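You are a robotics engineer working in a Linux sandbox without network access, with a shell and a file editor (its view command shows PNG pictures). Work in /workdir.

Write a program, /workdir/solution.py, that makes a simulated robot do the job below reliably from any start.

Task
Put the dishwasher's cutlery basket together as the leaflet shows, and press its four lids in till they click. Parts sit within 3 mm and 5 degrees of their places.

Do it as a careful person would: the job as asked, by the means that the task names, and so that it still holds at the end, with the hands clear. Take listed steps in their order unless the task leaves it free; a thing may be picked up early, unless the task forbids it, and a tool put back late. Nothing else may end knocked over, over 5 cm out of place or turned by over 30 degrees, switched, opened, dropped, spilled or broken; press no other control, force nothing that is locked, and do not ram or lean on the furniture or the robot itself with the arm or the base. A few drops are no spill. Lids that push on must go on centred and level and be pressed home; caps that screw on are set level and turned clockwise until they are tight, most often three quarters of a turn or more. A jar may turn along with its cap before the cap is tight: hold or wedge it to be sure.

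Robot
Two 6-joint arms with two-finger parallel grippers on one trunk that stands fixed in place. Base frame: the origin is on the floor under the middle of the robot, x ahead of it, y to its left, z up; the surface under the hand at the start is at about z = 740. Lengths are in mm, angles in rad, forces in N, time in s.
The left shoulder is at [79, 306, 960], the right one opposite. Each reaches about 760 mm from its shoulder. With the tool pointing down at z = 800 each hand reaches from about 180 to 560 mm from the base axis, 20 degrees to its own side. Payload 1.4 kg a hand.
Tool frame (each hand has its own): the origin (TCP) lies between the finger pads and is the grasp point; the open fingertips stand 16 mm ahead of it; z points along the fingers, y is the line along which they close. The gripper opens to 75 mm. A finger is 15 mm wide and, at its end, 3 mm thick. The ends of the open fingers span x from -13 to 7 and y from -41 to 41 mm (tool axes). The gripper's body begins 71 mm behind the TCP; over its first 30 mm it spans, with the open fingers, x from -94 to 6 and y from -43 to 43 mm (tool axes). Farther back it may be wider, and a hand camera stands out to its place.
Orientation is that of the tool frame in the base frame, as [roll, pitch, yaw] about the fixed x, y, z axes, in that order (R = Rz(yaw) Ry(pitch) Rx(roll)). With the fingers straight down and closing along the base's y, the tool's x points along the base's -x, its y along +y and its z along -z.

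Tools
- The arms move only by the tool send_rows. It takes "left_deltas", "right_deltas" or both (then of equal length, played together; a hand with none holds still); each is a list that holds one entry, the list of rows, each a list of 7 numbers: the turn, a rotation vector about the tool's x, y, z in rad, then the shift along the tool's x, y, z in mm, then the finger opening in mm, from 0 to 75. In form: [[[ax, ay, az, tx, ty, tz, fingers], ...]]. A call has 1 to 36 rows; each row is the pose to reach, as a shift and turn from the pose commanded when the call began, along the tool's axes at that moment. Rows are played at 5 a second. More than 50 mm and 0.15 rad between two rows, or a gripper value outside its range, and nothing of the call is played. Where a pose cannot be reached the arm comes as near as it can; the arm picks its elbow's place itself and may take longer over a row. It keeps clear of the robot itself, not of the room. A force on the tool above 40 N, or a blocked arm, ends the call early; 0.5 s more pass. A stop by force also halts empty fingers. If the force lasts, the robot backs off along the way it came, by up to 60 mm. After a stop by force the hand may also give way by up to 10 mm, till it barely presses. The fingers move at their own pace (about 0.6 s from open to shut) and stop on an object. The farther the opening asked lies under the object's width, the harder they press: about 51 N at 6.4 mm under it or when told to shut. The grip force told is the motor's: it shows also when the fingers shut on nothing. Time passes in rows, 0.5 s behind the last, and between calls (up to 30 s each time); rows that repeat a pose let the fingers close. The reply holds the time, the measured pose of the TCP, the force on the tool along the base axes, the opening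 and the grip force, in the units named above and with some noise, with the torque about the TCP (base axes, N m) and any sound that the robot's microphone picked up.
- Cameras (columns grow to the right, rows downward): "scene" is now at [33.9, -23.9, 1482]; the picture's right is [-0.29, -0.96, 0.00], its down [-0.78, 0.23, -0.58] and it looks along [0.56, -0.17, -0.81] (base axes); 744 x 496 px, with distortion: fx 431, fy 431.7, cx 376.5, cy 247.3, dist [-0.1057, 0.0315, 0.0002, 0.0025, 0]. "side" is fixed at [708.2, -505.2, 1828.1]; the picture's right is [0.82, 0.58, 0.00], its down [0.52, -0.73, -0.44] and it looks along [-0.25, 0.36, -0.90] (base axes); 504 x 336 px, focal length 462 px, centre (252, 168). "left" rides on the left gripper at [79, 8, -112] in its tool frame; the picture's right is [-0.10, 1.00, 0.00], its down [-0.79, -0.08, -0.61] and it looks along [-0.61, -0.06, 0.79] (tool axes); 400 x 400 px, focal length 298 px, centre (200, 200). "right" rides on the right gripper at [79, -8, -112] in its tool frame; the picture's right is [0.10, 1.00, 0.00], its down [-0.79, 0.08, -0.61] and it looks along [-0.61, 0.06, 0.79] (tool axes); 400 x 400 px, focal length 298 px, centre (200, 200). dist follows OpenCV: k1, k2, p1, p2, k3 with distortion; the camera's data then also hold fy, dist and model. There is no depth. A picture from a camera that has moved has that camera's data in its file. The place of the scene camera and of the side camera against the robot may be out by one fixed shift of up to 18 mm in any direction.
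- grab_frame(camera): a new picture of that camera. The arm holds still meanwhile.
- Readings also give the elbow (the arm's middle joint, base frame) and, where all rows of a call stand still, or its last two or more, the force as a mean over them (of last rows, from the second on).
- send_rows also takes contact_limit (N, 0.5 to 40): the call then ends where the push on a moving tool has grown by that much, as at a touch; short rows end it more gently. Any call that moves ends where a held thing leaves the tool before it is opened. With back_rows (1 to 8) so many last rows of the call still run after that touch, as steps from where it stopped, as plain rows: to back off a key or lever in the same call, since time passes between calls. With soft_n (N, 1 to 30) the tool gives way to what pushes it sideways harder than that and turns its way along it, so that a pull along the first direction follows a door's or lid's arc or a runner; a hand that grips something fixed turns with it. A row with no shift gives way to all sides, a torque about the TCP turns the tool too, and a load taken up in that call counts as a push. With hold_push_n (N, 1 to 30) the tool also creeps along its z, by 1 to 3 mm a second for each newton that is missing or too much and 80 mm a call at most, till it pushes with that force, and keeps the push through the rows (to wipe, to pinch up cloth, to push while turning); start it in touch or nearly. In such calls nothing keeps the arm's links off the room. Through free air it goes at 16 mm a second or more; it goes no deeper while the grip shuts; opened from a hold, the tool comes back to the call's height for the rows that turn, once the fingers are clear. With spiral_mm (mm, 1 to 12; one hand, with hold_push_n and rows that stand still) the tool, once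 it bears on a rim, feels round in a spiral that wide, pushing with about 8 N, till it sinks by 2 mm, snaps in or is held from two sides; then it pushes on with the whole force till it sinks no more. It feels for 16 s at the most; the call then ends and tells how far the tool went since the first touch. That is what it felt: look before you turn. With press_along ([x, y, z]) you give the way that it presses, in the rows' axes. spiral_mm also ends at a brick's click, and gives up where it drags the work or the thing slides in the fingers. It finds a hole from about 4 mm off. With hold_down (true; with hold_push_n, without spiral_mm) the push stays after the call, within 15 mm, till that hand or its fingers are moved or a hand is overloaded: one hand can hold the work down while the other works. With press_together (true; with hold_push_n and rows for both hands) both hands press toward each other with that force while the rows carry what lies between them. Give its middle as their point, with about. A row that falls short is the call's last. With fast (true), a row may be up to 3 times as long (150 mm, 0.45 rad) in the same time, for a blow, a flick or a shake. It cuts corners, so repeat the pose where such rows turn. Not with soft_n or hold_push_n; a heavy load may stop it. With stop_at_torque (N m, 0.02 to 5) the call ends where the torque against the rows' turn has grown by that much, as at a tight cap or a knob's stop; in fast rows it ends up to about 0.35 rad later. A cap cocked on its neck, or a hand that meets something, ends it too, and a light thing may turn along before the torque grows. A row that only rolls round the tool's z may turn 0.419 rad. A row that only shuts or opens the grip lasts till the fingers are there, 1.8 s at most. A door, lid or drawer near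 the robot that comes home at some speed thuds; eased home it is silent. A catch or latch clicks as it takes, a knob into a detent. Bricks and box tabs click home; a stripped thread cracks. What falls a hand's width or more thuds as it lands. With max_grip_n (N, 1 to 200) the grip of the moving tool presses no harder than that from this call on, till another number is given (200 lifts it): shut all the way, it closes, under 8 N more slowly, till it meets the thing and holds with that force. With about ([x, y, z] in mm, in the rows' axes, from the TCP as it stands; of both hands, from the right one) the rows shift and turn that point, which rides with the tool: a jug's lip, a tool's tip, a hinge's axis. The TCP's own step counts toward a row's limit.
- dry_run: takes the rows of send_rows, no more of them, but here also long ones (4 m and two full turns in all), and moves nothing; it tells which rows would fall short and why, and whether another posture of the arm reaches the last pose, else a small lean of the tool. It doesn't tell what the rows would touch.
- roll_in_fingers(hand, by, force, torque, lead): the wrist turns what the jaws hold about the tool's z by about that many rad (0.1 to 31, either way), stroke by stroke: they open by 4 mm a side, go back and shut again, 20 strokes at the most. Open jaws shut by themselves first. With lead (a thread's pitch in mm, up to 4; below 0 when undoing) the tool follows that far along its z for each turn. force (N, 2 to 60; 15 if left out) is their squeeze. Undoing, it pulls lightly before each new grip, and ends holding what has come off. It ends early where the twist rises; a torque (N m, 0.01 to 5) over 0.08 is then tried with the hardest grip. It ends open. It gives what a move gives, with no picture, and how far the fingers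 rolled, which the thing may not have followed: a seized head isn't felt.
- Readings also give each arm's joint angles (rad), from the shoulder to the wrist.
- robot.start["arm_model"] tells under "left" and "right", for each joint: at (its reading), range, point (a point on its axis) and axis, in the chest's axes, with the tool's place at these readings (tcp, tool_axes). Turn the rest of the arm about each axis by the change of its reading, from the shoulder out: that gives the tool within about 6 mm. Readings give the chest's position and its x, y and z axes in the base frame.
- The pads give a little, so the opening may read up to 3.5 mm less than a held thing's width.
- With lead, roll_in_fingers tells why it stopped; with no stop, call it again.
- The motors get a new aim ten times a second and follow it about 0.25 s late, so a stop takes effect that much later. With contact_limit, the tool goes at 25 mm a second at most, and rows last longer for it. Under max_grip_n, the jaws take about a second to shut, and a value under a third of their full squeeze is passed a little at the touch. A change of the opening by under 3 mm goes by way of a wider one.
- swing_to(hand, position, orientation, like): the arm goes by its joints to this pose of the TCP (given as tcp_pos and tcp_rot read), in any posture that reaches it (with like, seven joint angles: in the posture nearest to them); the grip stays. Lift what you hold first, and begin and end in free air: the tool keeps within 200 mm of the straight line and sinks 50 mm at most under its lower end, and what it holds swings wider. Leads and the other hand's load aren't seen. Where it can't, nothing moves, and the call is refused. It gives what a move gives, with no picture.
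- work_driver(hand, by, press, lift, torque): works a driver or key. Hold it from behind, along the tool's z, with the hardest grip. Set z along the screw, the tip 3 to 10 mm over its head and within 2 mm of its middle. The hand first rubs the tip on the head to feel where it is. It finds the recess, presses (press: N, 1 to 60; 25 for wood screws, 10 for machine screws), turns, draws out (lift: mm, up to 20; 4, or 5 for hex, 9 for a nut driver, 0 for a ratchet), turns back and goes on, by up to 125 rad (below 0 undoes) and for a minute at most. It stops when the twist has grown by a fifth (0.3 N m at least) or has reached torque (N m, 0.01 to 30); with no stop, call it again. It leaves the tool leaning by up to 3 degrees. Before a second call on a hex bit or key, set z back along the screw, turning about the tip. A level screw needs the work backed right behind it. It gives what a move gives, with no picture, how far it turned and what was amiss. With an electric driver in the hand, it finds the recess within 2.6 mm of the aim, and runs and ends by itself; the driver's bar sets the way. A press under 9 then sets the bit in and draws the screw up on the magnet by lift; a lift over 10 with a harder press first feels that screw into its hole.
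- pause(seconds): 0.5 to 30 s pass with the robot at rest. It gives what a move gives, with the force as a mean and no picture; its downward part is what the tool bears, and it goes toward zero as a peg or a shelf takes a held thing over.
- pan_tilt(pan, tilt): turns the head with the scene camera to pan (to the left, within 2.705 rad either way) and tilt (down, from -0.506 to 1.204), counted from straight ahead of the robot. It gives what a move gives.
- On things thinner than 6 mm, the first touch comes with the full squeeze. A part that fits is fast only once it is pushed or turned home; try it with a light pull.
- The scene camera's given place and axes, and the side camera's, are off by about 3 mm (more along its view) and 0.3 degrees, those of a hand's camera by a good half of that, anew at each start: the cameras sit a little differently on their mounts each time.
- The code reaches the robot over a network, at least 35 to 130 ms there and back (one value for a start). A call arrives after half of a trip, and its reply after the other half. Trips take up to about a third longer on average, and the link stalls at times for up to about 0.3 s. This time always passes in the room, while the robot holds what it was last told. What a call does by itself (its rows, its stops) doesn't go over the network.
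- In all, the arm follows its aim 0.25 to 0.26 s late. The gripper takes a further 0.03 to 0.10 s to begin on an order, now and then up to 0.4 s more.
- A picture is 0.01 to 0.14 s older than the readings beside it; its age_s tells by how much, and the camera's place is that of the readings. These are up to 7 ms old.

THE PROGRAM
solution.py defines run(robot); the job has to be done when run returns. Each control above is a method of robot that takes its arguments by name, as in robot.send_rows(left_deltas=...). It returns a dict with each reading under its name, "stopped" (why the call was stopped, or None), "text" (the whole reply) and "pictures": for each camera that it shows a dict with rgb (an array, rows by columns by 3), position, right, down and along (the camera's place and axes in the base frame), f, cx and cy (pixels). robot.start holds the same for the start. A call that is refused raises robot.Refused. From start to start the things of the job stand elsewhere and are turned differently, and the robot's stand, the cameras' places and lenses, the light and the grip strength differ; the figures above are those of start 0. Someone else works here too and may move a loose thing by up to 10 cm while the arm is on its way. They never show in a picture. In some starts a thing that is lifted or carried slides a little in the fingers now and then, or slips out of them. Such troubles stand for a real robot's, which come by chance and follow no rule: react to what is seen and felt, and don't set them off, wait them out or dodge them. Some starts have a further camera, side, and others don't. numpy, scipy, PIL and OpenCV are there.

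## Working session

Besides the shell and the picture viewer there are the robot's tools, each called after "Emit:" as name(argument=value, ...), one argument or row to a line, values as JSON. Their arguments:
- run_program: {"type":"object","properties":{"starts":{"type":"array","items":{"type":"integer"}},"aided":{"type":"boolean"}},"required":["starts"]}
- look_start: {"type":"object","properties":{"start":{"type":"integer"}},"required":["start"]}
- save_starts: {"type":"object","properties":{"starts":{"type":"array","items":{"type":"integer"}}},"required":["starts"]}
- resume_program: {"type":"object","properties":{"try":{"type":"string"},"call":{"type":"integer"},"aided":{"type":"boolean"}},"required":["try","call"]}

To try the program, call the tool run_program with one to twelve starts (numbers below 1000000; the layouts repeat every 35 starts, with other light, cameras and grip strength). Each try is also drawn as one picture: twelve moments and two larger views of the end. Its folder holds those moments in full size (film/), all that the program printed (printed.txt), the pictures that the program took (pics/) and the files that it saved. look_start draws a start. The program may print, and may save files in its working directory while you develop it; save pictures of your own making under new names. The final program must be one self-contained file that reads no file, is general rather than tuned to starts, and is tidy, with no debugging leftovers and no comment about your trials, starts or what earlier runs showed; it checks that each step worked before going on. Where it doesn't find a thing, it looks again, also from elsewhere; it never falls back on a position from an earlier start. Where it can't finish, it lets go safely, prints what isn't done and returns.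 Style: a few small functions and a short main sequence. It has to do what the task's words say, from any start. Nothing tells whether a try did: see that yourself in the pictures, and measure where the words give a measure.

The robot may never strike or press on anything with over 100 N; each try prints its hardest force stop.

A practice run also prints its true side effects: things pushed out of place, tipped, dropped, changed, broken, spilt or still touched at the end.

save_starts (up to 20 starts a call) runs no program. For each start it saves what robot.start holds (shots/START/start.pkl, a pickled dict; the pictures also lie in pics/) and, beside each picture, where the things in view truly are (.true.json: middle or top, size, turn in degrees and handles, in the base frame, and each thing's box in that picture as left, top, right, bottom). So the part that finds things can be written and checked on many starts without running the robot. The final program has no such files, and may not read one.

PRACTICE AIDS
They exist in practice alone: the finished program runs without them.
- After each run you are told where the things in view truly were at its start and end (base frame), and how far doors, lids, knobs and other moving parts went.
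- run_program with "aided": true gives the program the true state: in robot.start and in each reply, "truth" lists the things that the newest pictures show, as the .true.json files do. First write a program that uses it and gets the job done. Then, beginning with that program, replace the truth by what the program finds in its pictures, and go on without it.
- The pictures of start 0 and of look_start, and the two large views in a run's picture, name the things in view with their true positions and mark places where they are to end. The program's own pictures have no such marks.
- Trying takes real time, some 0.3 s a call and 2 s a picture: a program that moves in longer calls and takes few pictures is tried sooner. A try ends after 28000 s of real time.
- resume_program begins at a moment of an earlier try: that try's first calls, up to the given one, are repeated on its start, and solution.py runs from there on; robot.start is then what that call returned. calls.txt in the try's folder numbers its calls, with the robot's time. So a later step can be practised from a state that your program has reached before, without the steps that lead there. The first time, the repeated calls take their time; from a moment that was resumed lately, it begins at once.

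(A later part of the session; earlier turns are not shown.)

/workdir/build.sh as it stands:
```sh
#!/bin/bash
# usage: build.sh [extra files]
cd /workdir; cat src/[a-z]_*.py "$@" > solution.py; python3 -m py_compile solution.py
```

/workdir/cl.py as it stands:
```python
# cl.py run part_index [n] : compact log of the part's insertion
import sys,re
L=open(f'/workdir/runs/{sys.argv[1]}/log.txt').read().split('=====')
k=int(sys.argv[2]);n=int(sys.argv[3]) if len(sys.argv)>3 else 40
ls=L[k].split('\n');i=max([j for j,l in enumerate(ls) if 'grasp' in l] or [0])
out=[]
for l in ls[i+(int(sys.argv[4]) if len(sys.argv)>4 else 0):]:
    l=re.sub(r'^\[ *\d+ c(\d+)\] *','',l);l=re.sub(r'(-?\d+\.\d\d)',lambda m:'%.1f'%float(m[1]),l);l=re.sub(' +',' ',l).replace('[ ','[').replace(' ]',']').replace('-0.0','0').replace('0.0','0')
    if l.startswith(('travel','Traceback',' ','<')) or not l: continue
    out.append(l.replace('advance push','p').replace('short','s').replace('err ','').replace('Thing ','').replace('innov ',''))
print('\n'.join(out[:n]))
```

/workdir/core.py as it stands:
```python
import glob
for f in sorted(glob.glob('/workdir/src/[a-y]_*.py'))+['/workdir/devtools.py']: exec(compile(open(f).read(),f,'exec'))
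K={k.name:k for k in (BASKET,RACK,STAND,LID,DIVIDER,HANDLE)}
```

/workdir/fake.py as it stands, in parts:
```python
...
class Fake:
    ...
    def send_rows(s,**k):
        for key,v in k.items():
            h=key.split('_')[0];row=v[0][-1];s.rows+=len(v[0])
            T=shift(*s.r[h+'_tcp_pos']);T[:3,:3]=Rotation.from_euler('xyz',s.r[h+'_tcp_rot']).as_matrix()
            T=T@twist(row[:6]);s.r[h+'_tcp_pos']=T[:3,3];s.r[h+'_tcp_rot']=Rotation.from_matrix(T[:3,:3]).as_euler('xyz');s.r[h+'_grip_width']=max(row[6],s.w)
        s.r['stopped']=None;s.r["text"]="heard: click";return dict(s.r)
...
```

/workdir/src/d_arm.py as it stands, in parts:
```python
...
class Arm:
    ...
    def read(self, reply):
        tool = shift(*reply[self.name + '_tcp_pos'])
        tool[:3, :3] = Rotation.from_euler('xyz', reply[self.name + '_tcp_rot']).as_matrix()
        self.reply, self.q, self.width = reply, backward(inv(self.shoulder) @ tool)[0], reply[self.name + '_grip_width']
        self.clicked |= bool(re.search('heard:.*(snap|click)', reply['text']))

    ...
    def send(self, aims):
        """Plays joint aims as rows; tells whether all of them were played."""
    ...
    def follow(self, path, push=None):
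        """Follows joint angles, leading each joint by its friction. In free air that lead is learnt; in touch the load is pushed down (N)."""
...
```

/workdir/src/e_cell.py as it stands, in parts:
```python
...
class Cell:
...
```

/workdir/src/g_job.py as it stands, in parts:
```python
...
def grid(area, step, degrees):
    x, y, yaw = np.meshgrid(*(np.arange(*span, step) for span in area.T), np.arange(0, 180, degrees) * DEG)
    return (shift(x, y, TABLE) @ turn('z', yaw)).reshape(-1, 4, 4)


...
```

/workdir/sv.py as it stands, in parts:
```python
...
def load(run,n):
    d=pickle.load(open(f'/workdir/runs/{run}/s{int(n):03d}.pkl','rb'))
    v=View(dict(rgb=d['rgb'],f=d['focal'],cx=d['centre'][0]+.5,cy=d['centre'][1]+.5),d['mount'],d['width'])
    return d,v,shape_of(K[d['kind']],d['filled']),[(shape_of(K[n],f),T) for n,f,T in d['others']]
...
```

View /workdir/v/sv.png

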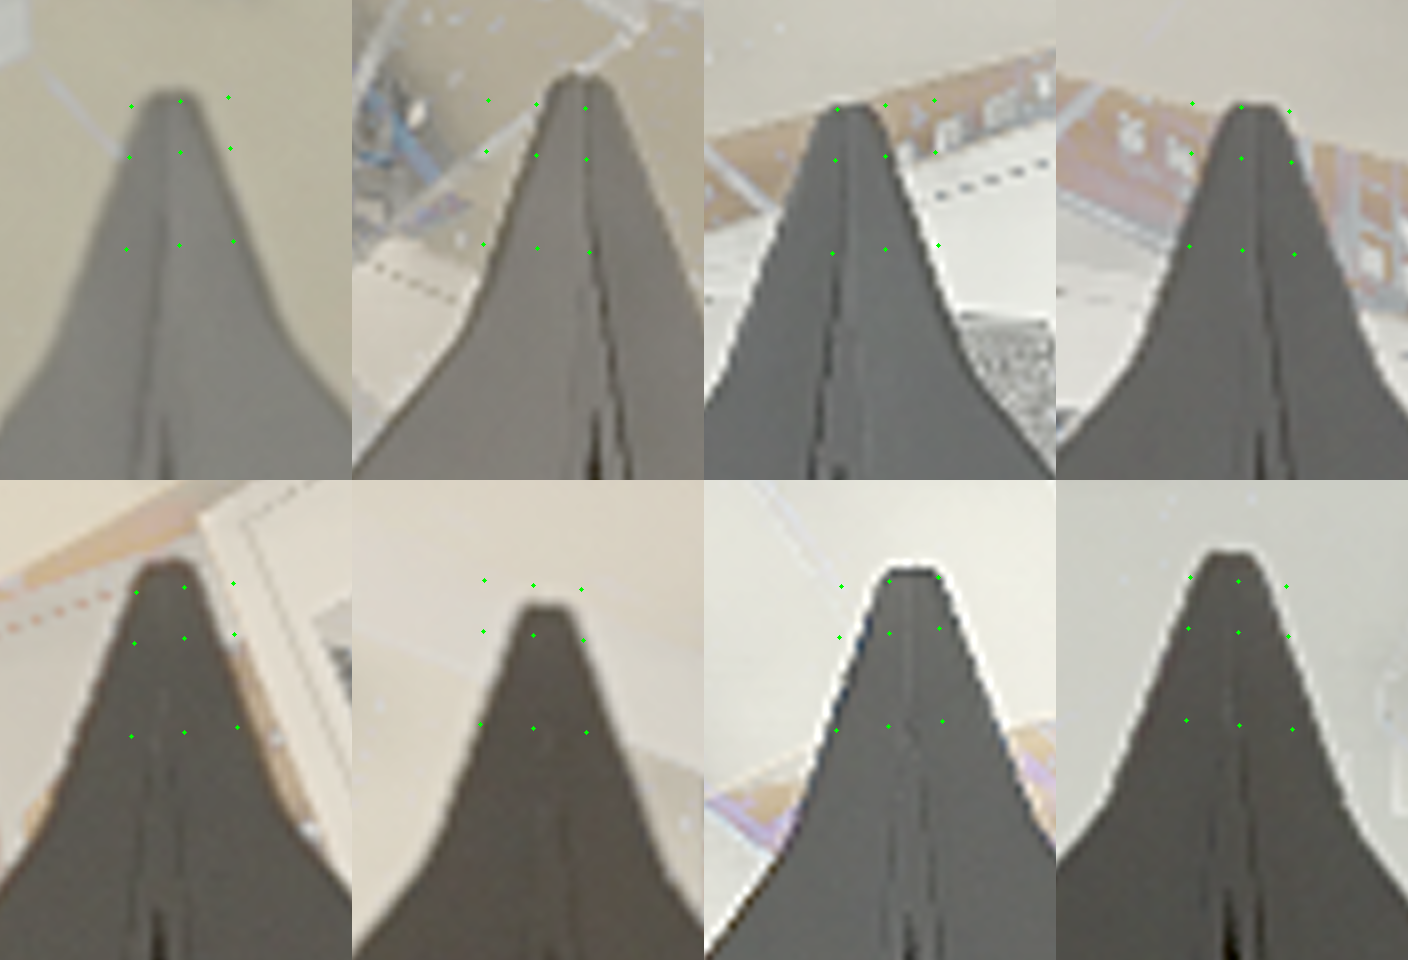

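```bash
cd /workdir && python3 cl.py 019_start13 2 34; cat > t11.py <<'E'
from core import *
def stream(r):
    f=open(f'/workdir/runs/{r}/joints.pkl','rb');o=[]
    try:
        while 1:o.append(pickle.load(f))
    except EOFError: return o
if __name__=='__main__':
    S=stream('019_start13')
    for name,q0,a0,path,way,aim,q1,push,ld in [s for s in S if s[7] is not None][-22:-8]:
        print(name[0],'want',((path[-1]-q0)*1e3).round(0),'got',((q1-q0)*1e3).round(0),'aim-q',((aim-q1)*1e3).round(0),round(push,1))
    print(q1)
E
python3 t11.py
```

```text
grasp rack miss [0.1 0 0 -0.6 -0.5 -0.4] after [0 0 0 -0.8 0.2 -0.5] width 2.2
see#32 left basket s 90.7 q 0.4 [0.2 0.1 -0.1 -0.3 1.4 1.2]
see#33 left Load divider s 1.7 q 0.2 [-0.1 0 0.1 -0.1 -2.2 0.1]
see#34 right basket s 29.9 q 0.3 [0 -0.2 0.1 -0.8 0.5 1.2]
see#35 right Load divider s 24.8 q 0.6 [0 0 0 0.6 -0.2 -0.9]
gauge [0.1 0 -0.1 -0.2 -2.0 0.6] width 2.2
see#36 left basket s 98.9 q 0.4 [0 0.1 0 -0.3 -0.3 0.8]
p 0 s -1.4 [0.1 -0.1 -0.1 -0.2 0.2 -1.5] z 95.1
p 0 s 0.5 [0 0.1 0.1 -0.3 -0.2 0.4] z 91.0
see#37 left basket s 108.8 q 0.4 [-0.1 -0.1 -0.3 0.3 -1.3 0.2]
p 0 s 0.3 [0.1 0 0.1 -0.5 0.3 0.3] z 91.3
p 0 s 1.5 [0.2 -0.2 0.1 0.6 1.4 1.3] z 86.6
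p 0.5 s 0.1 [0 0.2 0 -0.3 0.3 -0.1] z 80.6
p 0.5 s -1.0 [-0.1 0.2 0.1 -0.7 0.4 -1.2] z 73.4
p 0.2 s -0.4 [0 0 -0.3 0.5 0.1 -0.5] z 62.9
p 0 s 10.2 [0 -0.1 -0.1 0.4 0.5 10.2] z 63.1
p 1.5 s 6.1 [0 -0.1 -0.1 0.4 0.5 6.] z 63.1
p 0 s -0.8 [-0.1 0.2 0.2 -0.4 -0.1 -1.0] z 67.0
see#38 left basket s 125.1 q 0.4 [0 0 -0.1 0.5 -0.1 0.8]
p 0 s -0.8 [-0.2 -0.1 0.1 0.7 -0.4 -0.9] z 65.7
p 0 s 3.5 [-0.2 0.1 -0.1 0.2 -0.3 3.5] z 59.2
p 1.1 s 6.3 [-0.1 0.1 -0.1 0 0 6.2] z 59.3
p 2.6 s 6.1 [-0.1 0.1 -0.1 0 0 6.] z 59.3
p 0 s -3.1 [-0.2 0.1 -0.1 -0.3 -0.4 -3.2] z 61.2
see#39 left basket s 127.4 q 0.4 [0 -0.1 -0.1 0.7 -0.3 0.1]
p 0 s -0.7 [0 0.1 0.1 -0.6 0.1 -0.8] z 60.3
p 0 s 7.0 [0 0.1 -0.2 -1.0 -0.1 6.9] z 57.2
p 2.1 s 5.9 [0 0.1 -0.2 -0.8 -0.2 5.8] z 57.0
p 0 s 1.8 [-0.2 0.1 0.1 -0.5 -0.7 1.7] z 63.7
see#40 left basket s 122.0 q 0.4 [0 -0.1 -0.1 -0.1 -0.5 0]
p 0 s -1.9 [-0.1 0.1 -0.1 0.9 0.9 -2.] z 61.7
p 0 s 2.4 [0.1 -0.1 0 0.1 1.5 2.4] z 54.1
p 0.7 s 10 [0.1 -0.1 0 0 1.4 9.9] z 54.0
p 2.2 s 6.0 [0.2 0.1 0 -0.1 1.4 6.0] z 54.0
l want [  1.   4.  34. -39.   1.   0.] got [  1.   6.  22. -27.   1.  -1.] aim-q [0. 0. 0. 0. 0. 0.] 0
l want [ -1.  11.  32. -38.  -1.   1.] got [-1.  0. -1.  1. -2. -0.] aim-q [0. 0. 0. 0. 0. 0.] 0.6
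l want [  0.  13.  28. -24.  -1.   2.] got [ 0.  0.  0. -0.  0.  0.] aim-q [0. 0. 0. 0. 0. 0.] 2.1
l want [ 0. -9. -5. 11.  1.  2.] got [ 1. -3. -9. 14.  2.  6.] aim-q [  0. -33.  -8.   6.   6.   2.] 0
l want [ 1. -2.  4. -7.  1. -2.] got [-0. -4.  5. -7. -2. -1.] aim-q [  2. -25.  -1.  -0.   7.  -4.] 0
l want [  1.  12.  22. -33.   3.  -1.] got [  2.   2.  13. -14.   7.   1.] aim-q [0. 0. 0. 0. 0. 0.] 0
l want [ -2.  20.  15. -15.  -7.  -2.] got [ 0. -0.  1. -0.  0.  0.] aim-q [0. 0. 0. 0. 0. 0.] 1.9
l want [ -2.  -1. -18.  20.  -4.  -2.] got [ -4.  -0. -21.  24.  -4.  -1.] aim-q [ -1. -23.  -9.   4.  -6.  -5.] 0
l want [-2. -9. 15. -8. -0. -2.] got [ -3.  -5.  15. -13.   0.  -3.] aim-q [ -3. -31.   0.   5.   0.  -3.] 0
l want [  0.   8.  28. -34.  -1.   1.] got [  3.   3.  12. -15.   1.   3.] aim-q [0. 0. 0. 0. 0. 0.] 0
l want [ -2.  15.  22. -16.  -3.  -2.] got [-1.  1.  1. -1.  1.  1.] aim-q [0. 0. 0. 0. 0. 0.] 1.8
l want [ -1.  -6. -10.  18.  -2.  -3.] got [-1. -3. -9. 13. -2.  0.] aim-q [ -1. -30. -13.  13.  -5.  -7.] 0
l want [  3.   7. -12.   5.   0.   2.] got [  0.  10. -12.   9.   0.   6.] aim-q [  7.   6. -12.   4.   3.   3.] 0
l want [  2.   9.  26. -42.   0.  -4.] got [ 1. -0.  0. -1. -0. -1.] aim-q [0. 0. 0. 0. 0. 0.] 0
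[-0.62  0.62  1.44  0.98  0.16  1.05]
```

```bash
cd /workdir && grep -n "c7[0-9]\]" runs/019_start13/log.txt | head -20 | cut -c1-200; sed -n 70,80p runs/019_start13/calls.txt | cut -c1-300; cat > t12.py <<'E'
from t11 import *
import glob
for r in sorted(glob.glob('runs/019*')):
    S=stream(r[5:]);b=[s for s in S if np.abs(s[5]-s[6]).max()==0]
    print(r,len(S),len(b),[ (s[0][0],s[6].round(2).tolist()) for s in b[:2]])
E
python3 t12.py
```

```text
76:[ 150 c72]    advance push 0 short -1.4 err [ 0.05 -0.07 -0.13 -0.25  0.25 -1.49] z 95.1
77:[ 154 c73]    advance push 0 short 0.5 err [ 0.01  0.07  0.07 -0.35 -0.23  0.39] z 91.0
78:[ 155 c74]   see#37 left Thing basket s 108.8 q 0.38 innov [-0.08 -0.08 -0.27  0.33 -1.27  0.22]
79:[ 157 c75]    advance push 0 short 0.3 err [ 0.13  0.04  0.05 -0.46  0.27  0.3 ] z 91.3
80:[ 158 c76]    advance push 0 short 1.5 err [ 0.24 -0.24  0.07  0.62  1.44  1.31] z 86.6
81:[ 160 c77]    advance push 0.5 short 0.1 err [ 0.02  0.16  0.03 -0.27  0.28 -0.05] z 80.6
82:[ 162 c78]    advance push 0.5 short -1.0 err [-0.09  0.16  0.12 -0.7   0.42 -1.2 ] z 73.4
83:[ 164 c79]    advance push 0.2 short -0.4 err [ 0.02  0.04 -0.26  0.52  0.11 -0.46] z 62.9
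70 113.3 s send_rows
71 114.3 s send_rows
72 115.5 s send_rows
73 118.0 s send_rows
74 118.0 s grab_frame
75 119.4 s send_rows
76 120.6 s send_rows
77 121.8 s send_rows
78 123.0 s send_rows
79 124.5 s send_rows
80 125.3 s send_rows
runs/019_start0 214 0 []
runs/019_start13 201 57 [('l', [-0.62, 0.65, 1.32, 1.06, 0.15, 0.98]), ('l', [-0.62, 0.65, 1.32, 1.06, 0.15, 0.98])]
runs/019_start17 221 0 []
runs/019_start21 210 0 []
runs/019_start24 242 0 []
runs/019_start26 242 0 []
runs/019_start34 234 0 []
runs/019_start5 278 0 []
```

```bash
cd /workdir && cat > solution.py <<'E'
def run(robot):
    print(robot.start['text'])
    r=robot.send_rows(left_deltas=[[[0,0,0,0,0,5,0],[0,0,0,0,0,10,0]]])
    print(r['text'])
    print(robot.dry_run(left_deltas=[[[0,0,0,0,0,15,0]]])['text'])
E
```

```text
(no output)
```

Emit:
resume_program(
  try="019_start13",
  call=80,
)

```text
start 13: the program ran to its end; ended at 125 s after 2 calls; force stops 0; side effects: cb divider1 is still touched; picture: runs/020_start13/film.png
truly, at the start (base frame, mm): dishwasher cutlery basket middle [469.0, 32.0, 787.0], turned 179.0 degrees; basket divider middle [449.0, 292.0, 787.0], turned 5.0 degrees; basket divider middle [453.0, 252.0, 787.0], turned 5.0 degrees; basket divider middle [456.0, 212.0, 787.0], turned 5.0 degrees; basket handle middle [478.0, -86.0, 813.0], turned -8.0 degrees; slotted basket lid middle [318.0, 280.0, 751.0], turned -74.0 degrees; slotted basket lid middle [286.0, 120.0, 751.0], turned 75.0 degrees; slotted basket lid middle [275.0, -42.0, 751.0], turned -81.0 degrees; slotted basket lid middle [341.0, -198.0, 751.0], turned 168.0 degrees; toothed window arm middle [274.0, 430.0, 746.0], turned -88.0 degrees; gear cover middle [278.0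, 601.0, 752.0], turned -90.0 degrees; toothed window arm middle [358.0, 430.0, 746.0], turned -93.0 degrees; handle stand middle [478.0, -86.0, 751.0], turned -8.0 degrees; bronze foot bearing middle [375.0, 556.0, 746.0], turned -90.0 degrees; thumb nut middle [375.0, 616.0, 747.0], turned -90.0 degrees; spacer ring middle [450.0, 411.0, 744.0], turned -90.0 degrees
truly, at the end (base frame, mm): dishwasher cutlery basket middle [466.0, 34.0, 787.0], turned 179.0 degrees; basket divider middle [450.0, 290.0, 787.0], turned 5.0 degrees; basket divider middle [417.0, 35.0, 847.0], turned -91.0 degrees; basket divider middle [466.0, 34.0, 785.0], turned -91.0 degrees; basket handle middle [478.0, -86.0, 813.0], turned -8.0 degrees; slotted basket lid middle [318.0, 280.0, 751.0], turned -74.0 degrees; slotted basket lid middle [286.0, 120.0, 751.0], turned 75.0 degrees; slotted basket lid middle [275.0, -42.0, 751.0], turned -81.0 degrees; slotted basket lid middle [341.0, -198.0, 751.0], turned 168.0 degrees; handle stand middle [478.0, -86.0, 751.0], turned -8.0 degrees; divider stand middle [453.0, 250.0, 751.0], turned 5.0 degrees; leaflet middle [719.0, -2.0, 873.0], turned -86.0 degrees; spacer ring middle [450.0, 353.0, 744.0], turned -90.0 degrees; track shoe middle [510.0, 353.0, 746.0], turned -90.0 degrees; spacer ring middle [450.0, 411.0, 744.0], turned -90.0 degrees; track shoe middle [510.0, 411.0, 746.0], turned -90.0 degrees
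time: 124.2
left_tcp_pos: [416.9, 57.4, 889.2]
left_tcp_rot: [3.129, 0.19, 1.534]
left_ft_force: [0.5, 0.3, 1.0]
left_wrist_torque: [0.02, 0.06, -0.01]
left_grip_width: 2.0
left_gripper_force: 50.2
left_joint angles: [0.623, 0.642, 0.0, 1.316, 1.068, 1.419, -0.976]
left_elbow: [205.3, 193.7, 1170.4]
left hand out of reach, approached as far as the arm can: row 1 (row 1: the arm would meet the other arm; short by 3.0 mm and 0.0 rad)
right_tcp_pos: [265.7, 49.7, 950.4]
right_tcp_rot: [3.108, 0.769, 3.068]
right_ft_force: [0.1, -2.5, -0.6]
right_wrist_torque: [0.0, 0.02, 0.04]
right_grip_width: 0.1
right_gripper_force: 36.6
right_joint angles: [1.237, 0.312, 0.0, 1.656, 0.888, 2.297, 1.189]
right_elbow: [92.1, -206.4, 1214.3]
left joints allow a turn about the tool's z of: [1.047, 0.0]
chest position: [-0.1, 0.1, 960.1]
chest axes: [[1.0, 0.0, 0.0], [0.0, 1.0, 0.0], [0.0, 0.0, 1.0]]
head pan, tilt: [0.176, 1.077]
time: 125.0
left_tcp_pos: [416.9, 57.3, 889.2]
left_tcp_rot: [3.129, 0.19, 1.534]
left_ft_force: [0.5, -0.1, 1.1]
left_wrist_torque: [0.03, 0.04, 0.02]
left_grip_width: 2.0
left_gripper_force: 49.9
left_joint angles: [0.623, 0.642, 0.0, 1.316, 1.068, 1.419, -0.976]
left_elbow: [205.3, 193.7, 1170.4]
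left hand out of reach, approached as far as the arm can: row 1 (row 1: the arm would meet the other arm; short by 5.0 mm and 0.0 rad)
right_tcp_pos: [265.7, 49.8, 950.4]
right_tcp_rot: [3.108, 0.769, 3.068]
right_ft_force: [-0.4, -1.8, 0.3]
right_wrist_torque: [0.0, 0.05, 0.02]
right_grip_width: 0.1
right_gripper_force: 36.4
right_joint angles: [1.237, 0.312, 0.0, 1.656, 0.888, 2.297, 1.189]
right_elbow: [92.1, -206.4, 1214.3]
left joints allow a turn about the tool's z of: [1.047, 0.0]
chest position: [-0.1, 0.1, 960.1]
chest axes: [[1.0, 0.0, 0.0], [0.0, 1.0, 0.0], [0.0, 0.0, 1.0]]
head pan, tilt: [0.176, 1.077]
left hand would fall short: row 1 (row 1: the arm would meet the other arm; short by 15.0 mm and 0.0 rad; no clear posture reaches the last pose from here; it does with the tool turned by [-0.017, -0.262, 0.052] rad about the base axes)
```

```bash
cd /workdir && cat > t12.py <<'E'
from t11 import *
import glob
import matplotlib; matplotlib.use('Agg'); import matplotlib.pyplot as plt
fig,ax=plt.subplots(4,6,figsize=(20,12))
for row,(r,h) in enumerate((('019_start5','left'),('019_start5','right'),('019_start26','left'),('019_start17','right'))):
    S=[s for s in stream(r) if s[0]==h and (s[7] is None or s[7]==0)]
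    for j in range(6):
        X=np.array([((s[6]-(s[1] if len(s[3])<12 else s[3][-8]))[j],(s[5]-s[6])[j],(s[7] is not None)+2*(len(s[3])>=12)) for s in S])*[1e3,1e3,1]
        ax[row,j].scatter(np.arcsinh(X[:,0]/3),X[:,1],c=X[:,2],s=10,cmap='brg',vmin=0,vmax=2);ax[row,j].grid()
plt.tight_layout();plt.savefig('v/sv.png',dpi=75)
E
python3 t12.py
```

```text
Traceback (most recent call last):
  File "/workdir/t12.py", line 3, in <module>
    import matplotlib; matplotlib.use('Agg'); import matplotlib.pyplot as plt
    ^^^^^^^^^^^^^^^^^
ModuleNotFoundError: No module named 'matplotlib'
```

View /workdir/v/sv.png

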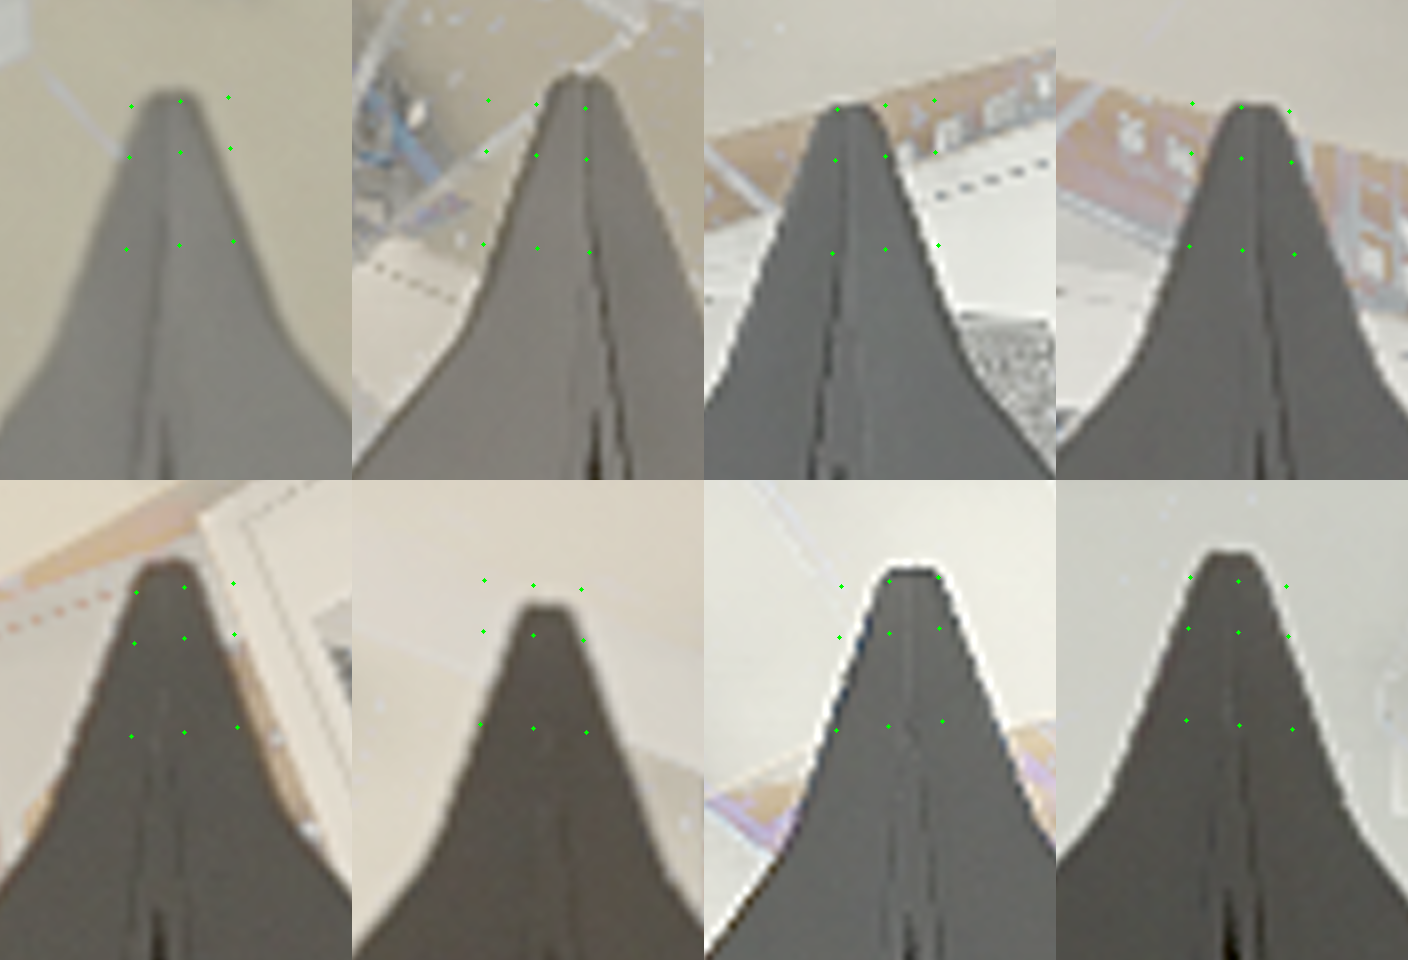

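```bash
cd /workdir && cat > t12.py <<'E'
from t11 import *
np.set_printoptions(precision=1)
for r,h in (('019_start5','left'),('019_start5','right'),('019_start26','left'),('019_start17','right')):
    S=[s for s in stream(r) if s[0]==h and (s[7] is None)]
    print(r,h,len(S))
    for j in (0,1,2,3,4):
        X=np.array([((s[6]-s[1])[j],(s[5]-s[6])[j],s[4][j],len(s[3]),(s[3][-1]-s[6])[j],(s[3][-1]-s[1])[j]) for s in S])*[1e3,1e3,1,1,1e3,1e3]
        o=[]
        for sg in(1,-1):
            for lo,hi in((2,6),(6,20),(20,1e4)):
                m=(X[:,2]*sg>.99)&(X[:,5]*sg>lo)&(X[:,5]*sg<hi)
                o.append(f'{X[m,1].mean():5.1f}±{X[m,1].std():3.1f} e{X[m,4].mean():4.1f}({m.sum():2d})' if m.sum() else ' '*20)
        print(j,' | '.join(o))
E
python3 t12.py
```

```text
019_start5 left 116
0   3.6±1.1 e 0.4( 8) |   3.5±0.0 e-0.1( 2) |   2.5±2.7 e-0.9( 7) |  -2.1±1.0 e-0.1(10) |  -1.1±1.1 e 0.9( 3) |  -2.1±1.6 e 0.3(15)
1  11.4±2.2 e-0.3( 5) |  13.7±4.1 e-1.2( 4) |  12.4±3.6 e 0.8(34) | -12.9±2.1 e-0.1(14) | -15.5±0.8 e-2.1( 2) | -12.5±4.6 e 0.4(19)
2   0.1±6.4 e-3.9(12) |   3.7±7.1 e-0.4(18) |   3.8±6.4 e 1.0(32) |  -7.6±4.3 e 1.3(10) | -12.9±6.9 e 0.3( 5) | -10.1±6.0 e-1.1(25)
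3   2.6±3.5 e-2.1(14) |   6.6±6.0 e-1.7( 3) |   5.6±4.0 e 1.0(26) |  -2.7±6.0 e 3.9( 9) |  -3.8±5.7 e 1.9(15) |  -5.7±5.5 e-1.6(39)
4   5.6±2.3 e-0.4(11) |   6.0±3.8 e 0.8( 6) |   6.2±2.2 e 1.2( 9) |  -4.4±1.8 e 1.2(14) |  -6.7±2.2 e-0.8( 3) |  -6.1±1.7 e-1.0(11)
019_start5 right 68
0   4.1±1.6 e-0.0( 8) |   1.3±2.1 e-2.7( 2) |   3.8±1.3 e 0.6(12) |  -4.0±2.1 e-0.2( 4) |  -5.4±0.0 e-3.0( 1) |  -4.5±2.2 e-1.3( 8)
1   8.9±2.6 e-1.1( 5) |   9.6±3.7 e-1.4( 8) |   9.8±2.8 e 0.8(17) | -15.0±3.1 e-2.0(12) |                      |  -8.0±4.3 e 2.3(12)
2   5.2±2.6 e 1.5( 6) |   4.9±4.5 e 1.3( 9) |   3.9±5.0 e-0.4(24) |  -9.3±4.3 e 3.6( 4) | -11.2±7.8 e 0.6( 2) | -11.8±5.9 e-3.0(14)
3   2.3±4.4 e-2.4( 5) |  -0.6±0.0 e-5.2( 1) |   5.6±4.0 e 1.0(14) |  -4.6±4.6 e 1.4( 6) |  -8.0±5.6 e-0.8( 8) |  -6.2±4.2 e-0.1(27)
4   7.1±3.8 e-0.8( 9) |   2.7±4.0 e-2.4( 4) |   7.7±2.8 e 2.0( 8) |  -6.9±2.5 e 0.8( 6) |  -9.2±6.2 e-2.3( 2) |  -7.6±2.4 e-1.7( 7)
019_start26 left 82
0   4.1±1.5 e-0.3(11) |   6.1±0.6 e 2.6( 3) |   2.9±2.5 e-1.1( 8) |  -3.5±1.1 e 0.1( 9) |  -5.9±0.0 e-2.7( 1) |  -3.0±1.6 e 0.4( 8)
1  10.8±3.2 e-1.7(10) |  14.3±2.8 e 3.9( 3) |  12.1±2.9 e 0.4(24) | -17.2±3.0 e-1.2( 6) | -16.8±1.3 e-5.4( 2) | -12.5±2.8 e 0.8(12)
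2   5.0±3.2 e 1.1(15) |   5.0±4.5 e 1.0( 9) |   3.1±4.0 e-1.1(24) | -10.3±4.0 e 0.9( 6) | -10.9±4.8 e-0.8( 4) | -11.0±4.7 e-1.5(19)
3   2.4±3.7 e-1.4( 9) |   3.6±2.5 e-2.2( 2) |   4.6±4.0 e 1.1(17) |  -4.6±3.7 e-0.1(10) |  -6.4±2.8 e-1.9( 7) |  -5.2±5.1 e 0.4(25)
4   4.6±2.1 e 0.5( 8) |   2.7±2.8 e-4.0( 2) |   6.1±3.4 e 1.1( 4) |  -7.0±2.1 e-0.5(13) |  -1.0±0.9 e 3.8( 2) |  -7.2±2.8 e-0.9( 7)
019_start17 right 26
0   2.5±0.1 e-0.1( 2) |                      |   2.5±3.2 e-0.2( 5) |                      |  -1.4±0.0 e 2.8( 1) |  -4.1±3.8 e-0.4( 7)
1  11.3±3.3 e-1.6( 2) |  15.6±3.9 e 1.3( 3) |  14.0±5.0 e 0.2( 5) | -13.3±3.3 e-1.4( 4) | -16.0±4.8 e-3.9( 3) | -10.0±6.0 e 1.5( 7)
2  -1.8±6.6 e-8.4( 2) |  10.0±2.9 e 2.5( 2) |   6.4±6.5 e 0.9(10) |  -7.8±0.0 e 0.5( 2) | -14.1±1.5 e-6.5( 3) |  -9.4±10.4 e-0.6( 6)
3   8.1±0.0 e 3.9( 1) |   2.6±4.3 e 0.6( 2) |   1.7±4.2 e-2.3( 7) |  -4.1±3.1 e 3.0( 5) | -11.9±0.0 e-2.8( 1) |  -6.0±8.6 e-1.3( 9)
4   6.9±3.1 e 0.2( 4) |                      |   4.3±0.9 e-0.8( 3) |  -6.3±4.4 e 1.4( 5) |  -8.4±3.2 e-3.5( 2) |  -5.4±2.9 e-1.3( 4)
```

```bash
cd /workdir && cat > t12.py <<'E'
from t11 import *
np.set_printoptions(precision=0)
S=[s for s in stream('019_start5') if s[0]=='left']
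for s in S[14:52]:
    name,q0,a0,path,way,aim,q1,push,ld=s
    print(len(path),'q',(q1[1:4]*1e3),'got',((q1-q0)*1e3)[1:4],'off',((aim-q1)*1e3)[1:4],'err',((q1-path[-1])*1e3)[1:4] ,push if push is None else round(push,1),int(ld))
E
python3 t12.py | tr -s ' ' | sed 's/\. / /g; s/\.\]/]/g; s/\[ /[/g'
```

```text
5 q [395 2298 135] got [36 8 -44] off [12 5 -12] err [-3 -6 9] 0 1
5 q [258 2241 328] got [-136 -56 192] off [-12 -4 1] err [-1 -3 4] None 0
23 q [970 1058 764] got [713 -1183 436] off [15 1 -3] err [-5 -1 0] None 0
4 q [999 1087 706] got [29 29 -58] off [12 12 -15] err [-1 -12 12] None 0
2 q [999 1105 689] got [0 18 -17] off [5 -2 -2] err [-1 6 -5] None 0
2 q [998 1106 689] got [-1 1 -0] off [6 -12 8] err [-1 7 -5] None 0
6 q [1032 1121 638] got [34 15 -51] off [12 7 -10] err [-0 -5 4] None 0
2 q [1032 1126 628] got [-0 5 -10] off [2 3 -1] err [-1 0 -6] None 0
2 q [1031 1125 638] got [-1 -1 10] off [5 -3 1] err [-1 -0 4] None 0
10 q [933 892 978] got [-99 -230 334] off [-20 -1 -1] err [8 -7 4] None 1
19 q [1037 922 805] got [104 30 -173] off [15 -10 3] err [-2 13 -8] None 1
6 q [1086 977 699] got [49 56 -106] off [15 -2 -6] err [-2 2 4] None 1
5 q [1106 982 678] got [19 4 -20] off [15 6 -19] err [-1 -7 15] 0 1
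5 q [1047 921 784] got [-61 -59 119] off [-12 -15 11] err [-3 10 -8] None 0
23 q [-42 1788 1372] got [-1089 867 588] off [11 -3 7] err [3 2 -2] None 0
17 q [409 1751 605] got [451 -38 -767] off [14 -2 5] err [-1 1 -8] None 0
5 q [452 1795 538] got [44 45 -67] off [12 6 -8] err [1 -8 8] None 0
2 q [450 1797 538] got [-2 2 0] off [-10 7 -11] err [-0 -6 8] None 0
2 q [451 1809 523] got [1 12 -15] off [1 -2 1] err [0 6 -7] None 0
6 q [493 1840 453] got [42 30 -70] off [9 5 -5] err [3 -3 1] None 0
2 q [489 1847 446] got [-4 7 -7] off [-13 -1 3] err [-1 4 -5] None 0
10 q [355 1601 826] got [-134 -245 377] off [-11 -15 12] err [-3 6 -5] None 1
17 q [692 1086 1083] got [337 -515 258] off [19 -25 14] err [-8 13 -5] None 1
3 q [703 1111 1040] got [10 25 -43] off [17 -10 5] err [-3 11 -7] None 1
2 q [710 1100 1053] got [7 -11 13] off [11 -15 5] err [5 -0 5] None 1
2 q [706 1101 1048] got [-4 1 -5] off [-13 -8 0] err [0 0 -0] None 1
2 q [705 1117 1030] got [-0 16 -18] off [2 -14 10] err [-1 11 -10] None 1
2 q [707 1113 1034] got [2 -4 4] off [3 -22 14] err [1 7 -6] None 1
2 q [708 1089 1054] got [1 -24 20] off [-11 -1 -3] err [2 -17 14] None 1
4 q [706 1120 1027] got [-1 32 -27] off [-9 5 -11] err [-0 -13 14] 0 1
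2 q [708 1132 1017] got [2 12 -10] off [16 -4 4] err [-2 -3 -0] 0.7 1
8 q [794 974 1135] got [86 -159 119] off [15 -13 8] err [-2 -1 -0] 0 1
2 q [797 960 1148] got [3 -14 13] off [4 -2 0] err [2 -12 7] 0 1
3 q [796 974 1138] got [-1 14 -10] off [-15 8 -10] err [2 -15 14] 0 1
3 q [798 1000 1114] got [2 27 -24] off [8 -2 4] err [-1 -5 -1] 0.9 1
3 q [797 1022 1092] got [-1 21 -22] off [-10 5 -6] err [1 -12 10] 0.4 1
4 q [802 1050 1064] got [5 28 -29] off [7 11 -10] err [2 -18 14] 0.8 1
3 q [812 1079 1033] got [10 29 -31] off [-9 2 1] err [8 -9 2] 1.1 1
```

```bash
cd /workdir && cat > exp5.py <<'E'
def run(robot):
    cell=Cell(robot);L,R=cell.arms
    np.set_printoptions(precision=0)
    q=np.array([-.3,.55,1.1,1.25,.1,.3])
    L.follow(np.linspace(L.q,q,20))
    def show(tag): print(tag,((L.aim-q)*1e3)[1:4],((L.aim-L.q)*1e3)[1:4],(np.array(L.reply['left_joint angles'])[[1,3,4]]-L.q[1:4])*1e3)
    a=L.aim.copy();show('0')
    for d in [(0,3,0)]*12+[(0,-3,0)]*14+[(0,4,-4)]*14:
        a[1:4]+=np.array(d)/1e3;L.send(a[None].copy());show('s')
    for i in range(3):
        L.read(robot.pause(seconds=1));show('p')
E
./build.sh devtools.py exp5.py
```

```text
(no output)
```

Emit:
run_program(
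  starts=[5],
)

```text
start 5: the program ran to its end; ended at 40 s after 44 calls; force stops 0; side effects: none; picture: runs/021_start5/film.png
truly, at the start (base frame, mm): dishwasher cutlery basket middle [565.0, -23.0, 787.0], turned -3.0 degrees; basket divider middle [487.0, 294.0, 787.0], turned -1.0 degrees; basket divider middle [486.0, 254.0, 787.0], turned -1.0 degrees; basket divider middle [485.0, 214.0, 787.0], turned -1.0 degrees; basket handle middle [563.0, -160.0, 813.0], turned -7.0 degrees; slotted basket lid middle [603.0, 128.0, 751.0], turned 31.0 degrees; slotted basket lid middle [444.0, 128.0, 751.0], turned -149.0 degrees; slotted basket lid middle [376.0, 14.0, 751.0], turned -176.0 degrees; slotted basket lid middle [374.0, -134.0, 751.0], turned -104.0 degrees; toothed window arm middle [374.0, 430.0, 746.0], turned -88.0 degrees; gear cover middle [378.0, 601.0, 752.0], turned -90.0 degrees; handle stand middle [563.0, -160.0, 751.0], turned -7.0 degrees; toothed window arm middle [458.0, 430.0, 746.0], turned -93.0 degrees; bronze foot bearing middle [475.0, 556.0, 746.0], turned -90.0 degrees; thumb nut middle [475.0, 616.0, 747.0], turned -90.0 degrees; spacer ring middle [550.0, 411.0, 744.0], turned -90.0 degrees
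truly, at the end (base frame, mm): dishwasher cutlery basket middle [565.0, -23.0, 787.0], turned -3.0 degrees; basket divider middle [487.0, 294.0, 787.0], turned -1.0 degrees; basket divider middle [486.0, 254.0, 787.0], turned -1.0 degrees; basket divider middle [485.0, 214.0, 787.0], turned -1.0 degrees; basket handle middle [563.0, -160.0, 813.0], turned -7.0 degrees; slotted basket lid middle [603.0, 128.0, 751.0], turned 31.0 degrees; slotted basket lid middle [444.0, 128.0, 751.0], turned -149.0 degrees; slotted basket lid middle [376.0, 14.0, 751.0], turned -176.0 degrees; slotted basket lid middle [374.0, -134.0, 751.0], turned -104.0 degrees; divider stand middle [486.0, 254.0, 751.0], turned -1.0 degrees; spacer ring middle [550.0, 353.0, 744.0], turned -90.0 degrees; track shoe middle [610.0, 353.0, 746.0], turned -90.0 degrees; spacer ring middle [550.0, 411.0, 744.0], turned -90.0 degrees; handle stand middle [563.0, -160.0, 751.0], turned -7.0 degrees; toothed window arm middle [458.0, 430.0, 746.0], turned -93.0 degrees; track shoe middle [610.0, 411.0, 746.0], turned -90.0 degrees
0 [12. -5. -6.] [11. -8. -4.] [1. 2. 0.]
s [12. -2. -6.] [12. -6. -2.] [-0.  1. -2.]
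s [12.  1. -6.] [11. -1.  0.] [ 1.  3. -1.]
s [12.  4. -6.] [12. -8.  7.] [-0.  2. -0.]
s [12.  7. -6.] [10. -5.  6.] [ 0.  2. -1.]
s [12. 10. -6.] [ 8. -2. -2.] [ 1.  0. -0.]
s [12. 13. -6.] [ 7.  2. -3.] [ 0.  1. -1.]
s [12. 16. -6.] [ 7.  4. -3.] [-0.  2. -3.]
s [12. 19. -6.] [ 5. -2. -0.] [ 0.  1. -0.]
s [12. 22. -6.] [ 6. -0.  2.] [ 1. -0.  1.]
s [12. 25. -6.] [ 4. -4.  2.] [-1.  2. -3.]
s [12. 28. -6.] [ 4. -1. -3.] [-1.  2. -3.]
s [12. 31. -6.] [ 6. -3.  1.] [ 1.  0. -0.]
s [12. 28. -6.] [ 6. -6.  1.] [ 1. -0.  0.]
s [12. 25. -6.] [ 6. -9.  1.] [ 1. -0. -0.]
s [12. 22. -6.] [ 5. -0. -3.] [ 0.  2. -1.]
s [12. 19. -6.] [ 4. -3. -4.] [ 1.  0. -2.]
s [12. 16. -6.] [ 3.  4. -7.] [ 0.  2. -1.]
s [12. 13. -6.] [ 3.  1. -5.] [ 0.  2. -1.]
s [12. 10. -6.] [ 4. -3. -3.] [1. 1. 1.]
s [12.  7. -6.] [ 6. -3. -3.] [ 3. -2.  3.]
s [12.  4. -6.] [-0. 12. -9.] [-0.  2. -2.]
s [12.  1. -6.] [-1.  9. -7.] [-1.  2. -1.]
s [12. -2. -6.] [ 1.  3. -4.] [ 1. -1.  0.]
s [12. -5. -6.] [ 0.  1. -6.] [0. 0. 0.]
s [12. -8. -6.] [-2.  1. -1.] [-2.  3. -2.]
s [ 12. -11.  -6.] [ 1.  1. -2.] [ 1. -1. -0.]
s [ 12.  -7. -10.] [-1.  9. -9.] [-1.  3. -3.]
s [ 12.  -3. -14.] [ -1.  12. -11.] [-1.  2. -3.]
s [ 12.   1. -18.] [ 2.  6. -8.] [ 2. -2.  1.]
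s [ 12.   5. -22.] [ -1.  15. -15.] [-1.  3. -2.]
s [ 12.   9. -26.] [ -1.  10. -10.] [-1.  2. -2.]
s [ 12.  13. -30.] [ 0.  9. -9.] [0. 1. 0.]
s [ 12.  17. -34.] [ -1.  12. -13.] [-1.  2. -2.]
s [ 12.  21. -38.] [ -1.  15. -12.] [-1.  2. -1.]
s [ 12.  25. -42.] [ 0.  8. -9.] [ 0. -0. -1.]
s [ 12.  29. -46.] [ 0. 11. -9.] [0. 1. 0.]
s [ 12.  33. -50.] [ -2.  15. -11.] [-2.  3. -1.]
s [ 12.  37. -54.] [-1.  6. -8.] [-1.  2. -1.]
s [ 12.  41. -58.] [ 0.  8. -8.] [ 0. -0. -1.]
s [ 12.  45. -62.] [  0.  11. -11.] [ 0. -1. -0.]
p [ 12.  45. -62.] [  0.  11. -11.] [ 0. -1. -0.]
p [ 12.  45. -62.] [  0.  11. -11.] [ 0. -0.  0.]
p [ 12.  45. -62.] [ -2.  14. -14.] [-2.  3. -3.]
```

```bash
cd /workdir && cat > exp5.py <<'E'
def run(robot):
    cell=Cell(robot);L,R=cell.arms
    np.set_printoptions(precision=0)
    q=np.array([-.3,.55,1.1,1.25,.1,.3])
    L.follow(np.linspace(L.q,q,20))
    out=[]
    def show(): out.append(np.r_[((L.aim-q)*1e3)[1:4],(np.array(L.reply['left_joint angles'])[[1,3,4]]-q[1:4])*1e3])
    def flush(t):
        print(t)
        for r in np.array(out).T: print(' '.join('%3d'%round(v) for v in r))
        out.clear()
    a=L.aim.copy();show()
    for i in range(10): L.send(a[None].copy());show()
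    flush('zero')
    for d in [(0,3,0)]*12+[(0,-3,0)]*14:
        a[1:4]+=np.array(d)/1e3;L.send(np.array([a]*6));show()
    flush('ramp6')
    for d in [(0,0,3)]*12+[(0,0,-3)]*14:
        a[1:4]+=np.array(d)/1e3;L.send(np.array([a]*2));show()
    flush('ramp j3')
    for d in [(0,40,0),(0,-40,0)]*7:
        a[1:4]+=np.array(d)/1e3;L.send(np.array([a]*2));show()
    flush('to and fro')
    for d in [(0,40,0),(0,-40,0)]*7:
        b=a.copy();a[1:4]+=np.array(d)/1e3;L.send(np.linspace(b,a,9)[1:]);show()
    flush('to and fro slow')
E
./build.sh devtools.py exp5.py
```

```text
(no output)
```

Emit:
run_program(
  starts=[5],
)

```text
start 5: the program ran to its end; ended at 126 s after 91 calls; force stops 0; side effects: none; picture: runs/022_start5/film.png
truly, at the start (base frame, mm): dishwasher cutlery basket middle [565.0, -23.0, 787.0], turned -3.0 degrees; basket divider middle [487.0, 294.0, 787.0], turned -1.0 degrees; basket divider middle [486.0, 254.0, 787.0], turned -1.0 degrees; basket divider middle [485.0, 214.0, 787.0], turned -1.0 degrees; basket handle middle [563.0, -160.0, 813.0], turned -7.0 degrees; slotted basket lid middle [603.0, 128.0, 751.0], turned 31.0 degrees; slotted basket lid middle [444.0, 128.0, 751.0], turned -149.0 degrees; slotted basket lid middle [376.0, 14.0, 751.0], turned -176.0 degrees; slotted basket lid middle [374.0, -134.0, 751.0], turned -104.0 degrees; toothed window arm middle [374.0, 430.0, 746.0], turned -88.0 degrees; gear cover middle [378.0, 601.0, 752.0], turned -90.0 degrees; handle stand middle [563.0, -160.0, 751.0], turned -7.0 degrees; toothed window arm middle [458.0, 430.0, 746.0], turned -93.0 degrees; bronze foot bearing middle [475.0, 556.0, 746.0], turned -90.0 degrees; thumb nut middle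 [475.0, 616.0, 747.0], turned -90.0 degrees; spacer ring middle [550.0, 411.0, 744.0], turned -90.0 degrees
truly, at the end (base frame, mm): dishwasher cutlery basket middle [565.0, -23.0, 787.0], turned -3.0 degrees; basket divider middle [487.0, 294.0, 787.0], turned -1.0 degrees; basket divider middle [486.0, 254.0, 787.0], turned -1.0 degrees; basket divider middle [485.0, 214.0, 787.0], turned -1.0 degrees; basket handle middle [563.0, -160.0, 813.0], turned -7.0 degrees; slotted basket lid middle [603.0, 128.0, 751.0], turned 31.0 degrees; slotted basket lid middle [444.0, 128.0, 751.0], turned -149.0 degrees; slotted basket lid middle [376.0, 14.0, 751.0], turned -176.0 degrees; slotted basket lid middle [374.0, -134.0, 751.0], turned -104.0 degrees; divider stand middle [486.0, 254.0, 751.0], turned -1.0 degrees; spacer ring middle [550.0, 353.0, 744.0], turned -90.0 degrees; track shoe middle [610.0, 353.0, 746.0], turned -90.0 degrees; handle stand middle [563.0, -160.0, 751.0], turned -7.0 degrees; spacer ring middle [550.0, 411.0, 744.0], turned -90.0 degrees; toothed window arm middle [458.0, 430.0, 746.0], turned -93.0 degrees; track shoe middle [610.0, 411.0, 746.0], turned -90.0 degrees
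zero
 12  12  12  12  12  12  12  12  12  12  12
 -5  -5  -5  -5  -5  -5  -5  -5  -5  -5  -5
 -6  -6  -6  -6  -6  -6  -6  -6  -6  -6  -6
  2   2   2   2   2   2   2   2   2   2   2
  5   5   5   3   3   3   3   3   3   3   3
 -2  -2  -2  -2  -2  -2  -2  -2  -2  -2  -2
ramp6
 12  12  12  12  12  12  12  12  12  12  12  12  12  12  12  12  12  12  12  12  12  12  12  12  12  12
 -2   1   4   7  10  13  16  19  22  25  28  31  28  25  22  19  16  13  10   7   4   1  -2  -5  -8 -11
 -6  -6  -6  -6  -6  -6  -6  -6  -6  -6  -6  -6  -6  -6  -6  -6  -6  -6  -6  -6  -6  -6  -6  -6  -6  -6
  2   3   2   3   3   3   3   3   3   3   3   3   3   3   5   7   7   7   7   7   9   9  10   9  10  10
  3   5   7   7  14  22  22  26  27  31  34  36  36  31  24  19  17  15  14   8   3   3  -7  -7  -7 -13
 -6  -7  -9  -6  -9 -13 -11 -13 -13 -13 -13 -13 -11  -7  -4  -7  -4  -6  -4  -6  -2  -2   0   1   1  -4
ramp j3
 12  12  12  12  12  12  12  12  12  12  12  12  12  12  12  12  12  12  12  12  12  12  12  12  12  12
-11 -11 -11 -11 -11 -11 -11 -11 -11 -11 -11 -11 -11 -11 -11 -11 -11 -11 -11 -11 -11 -11 -11 -11 -11 -11
 -3   0   3   6   9  12  15  18  21  24  27  30  27  24  21  18  15  12   9   6   3   0  -3  -6  -9 -12
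 10  10  10  10  10  10  10  10  10  10  10  10  10  10  10  10  10  10  10  10  12  10  12  12  12  12
  0  -2  -2  -2  -9  -9  -9  -9  -7  -7  -7  -6  -6  -6  -6  -9  -9  -9 -14 -14 -16 -13 -13 -13 -14 -16
 -9  -4  -4  -4   8   8   8  14  14  19  19  22  21  22  21  21  15  15  14  12  12   0   0   0   0   0
to and fro
 12  12  12  12  12  12  12  12  12  12  12  12  12  12
 29 -11  29 -11  29 -11  29 -11  29 -11  29 -11  29 -11
-12 -12 -12 -12 -12 -12 -12 -12 -12 -12 -12 -12 -12 -12
 12  12  12  12  12  14  14  15  15  15  15  15  15  15
 24  -6  27  -2  15 -14  31  -2  27  -7  14 -16  14 -14
 -6  -9 -11 -13 -13  -6 -14 -14 -14 -14  -9  -9  -6  -4
to and fro slow
 12  12  12  12  12  12  12  12  12  12  12  12  12  12
 29 -11  29 -11  29 -11  29 -11  29 -11  29 -11  29 -11
-12 -12 -12 -12 -12 -12 -12 -12 -12 -12 -12 -12 -12 -12
 15  14  15  15  14  15  14  14  14  12  14  14  14  14
 27  -7  24  -7  24 -13  29  -7  27 -11  26  -7  26   1
-16 -16 -16 -14 -13  -7 -18 -13 -16 -14 -13 -11 -11 -16
```

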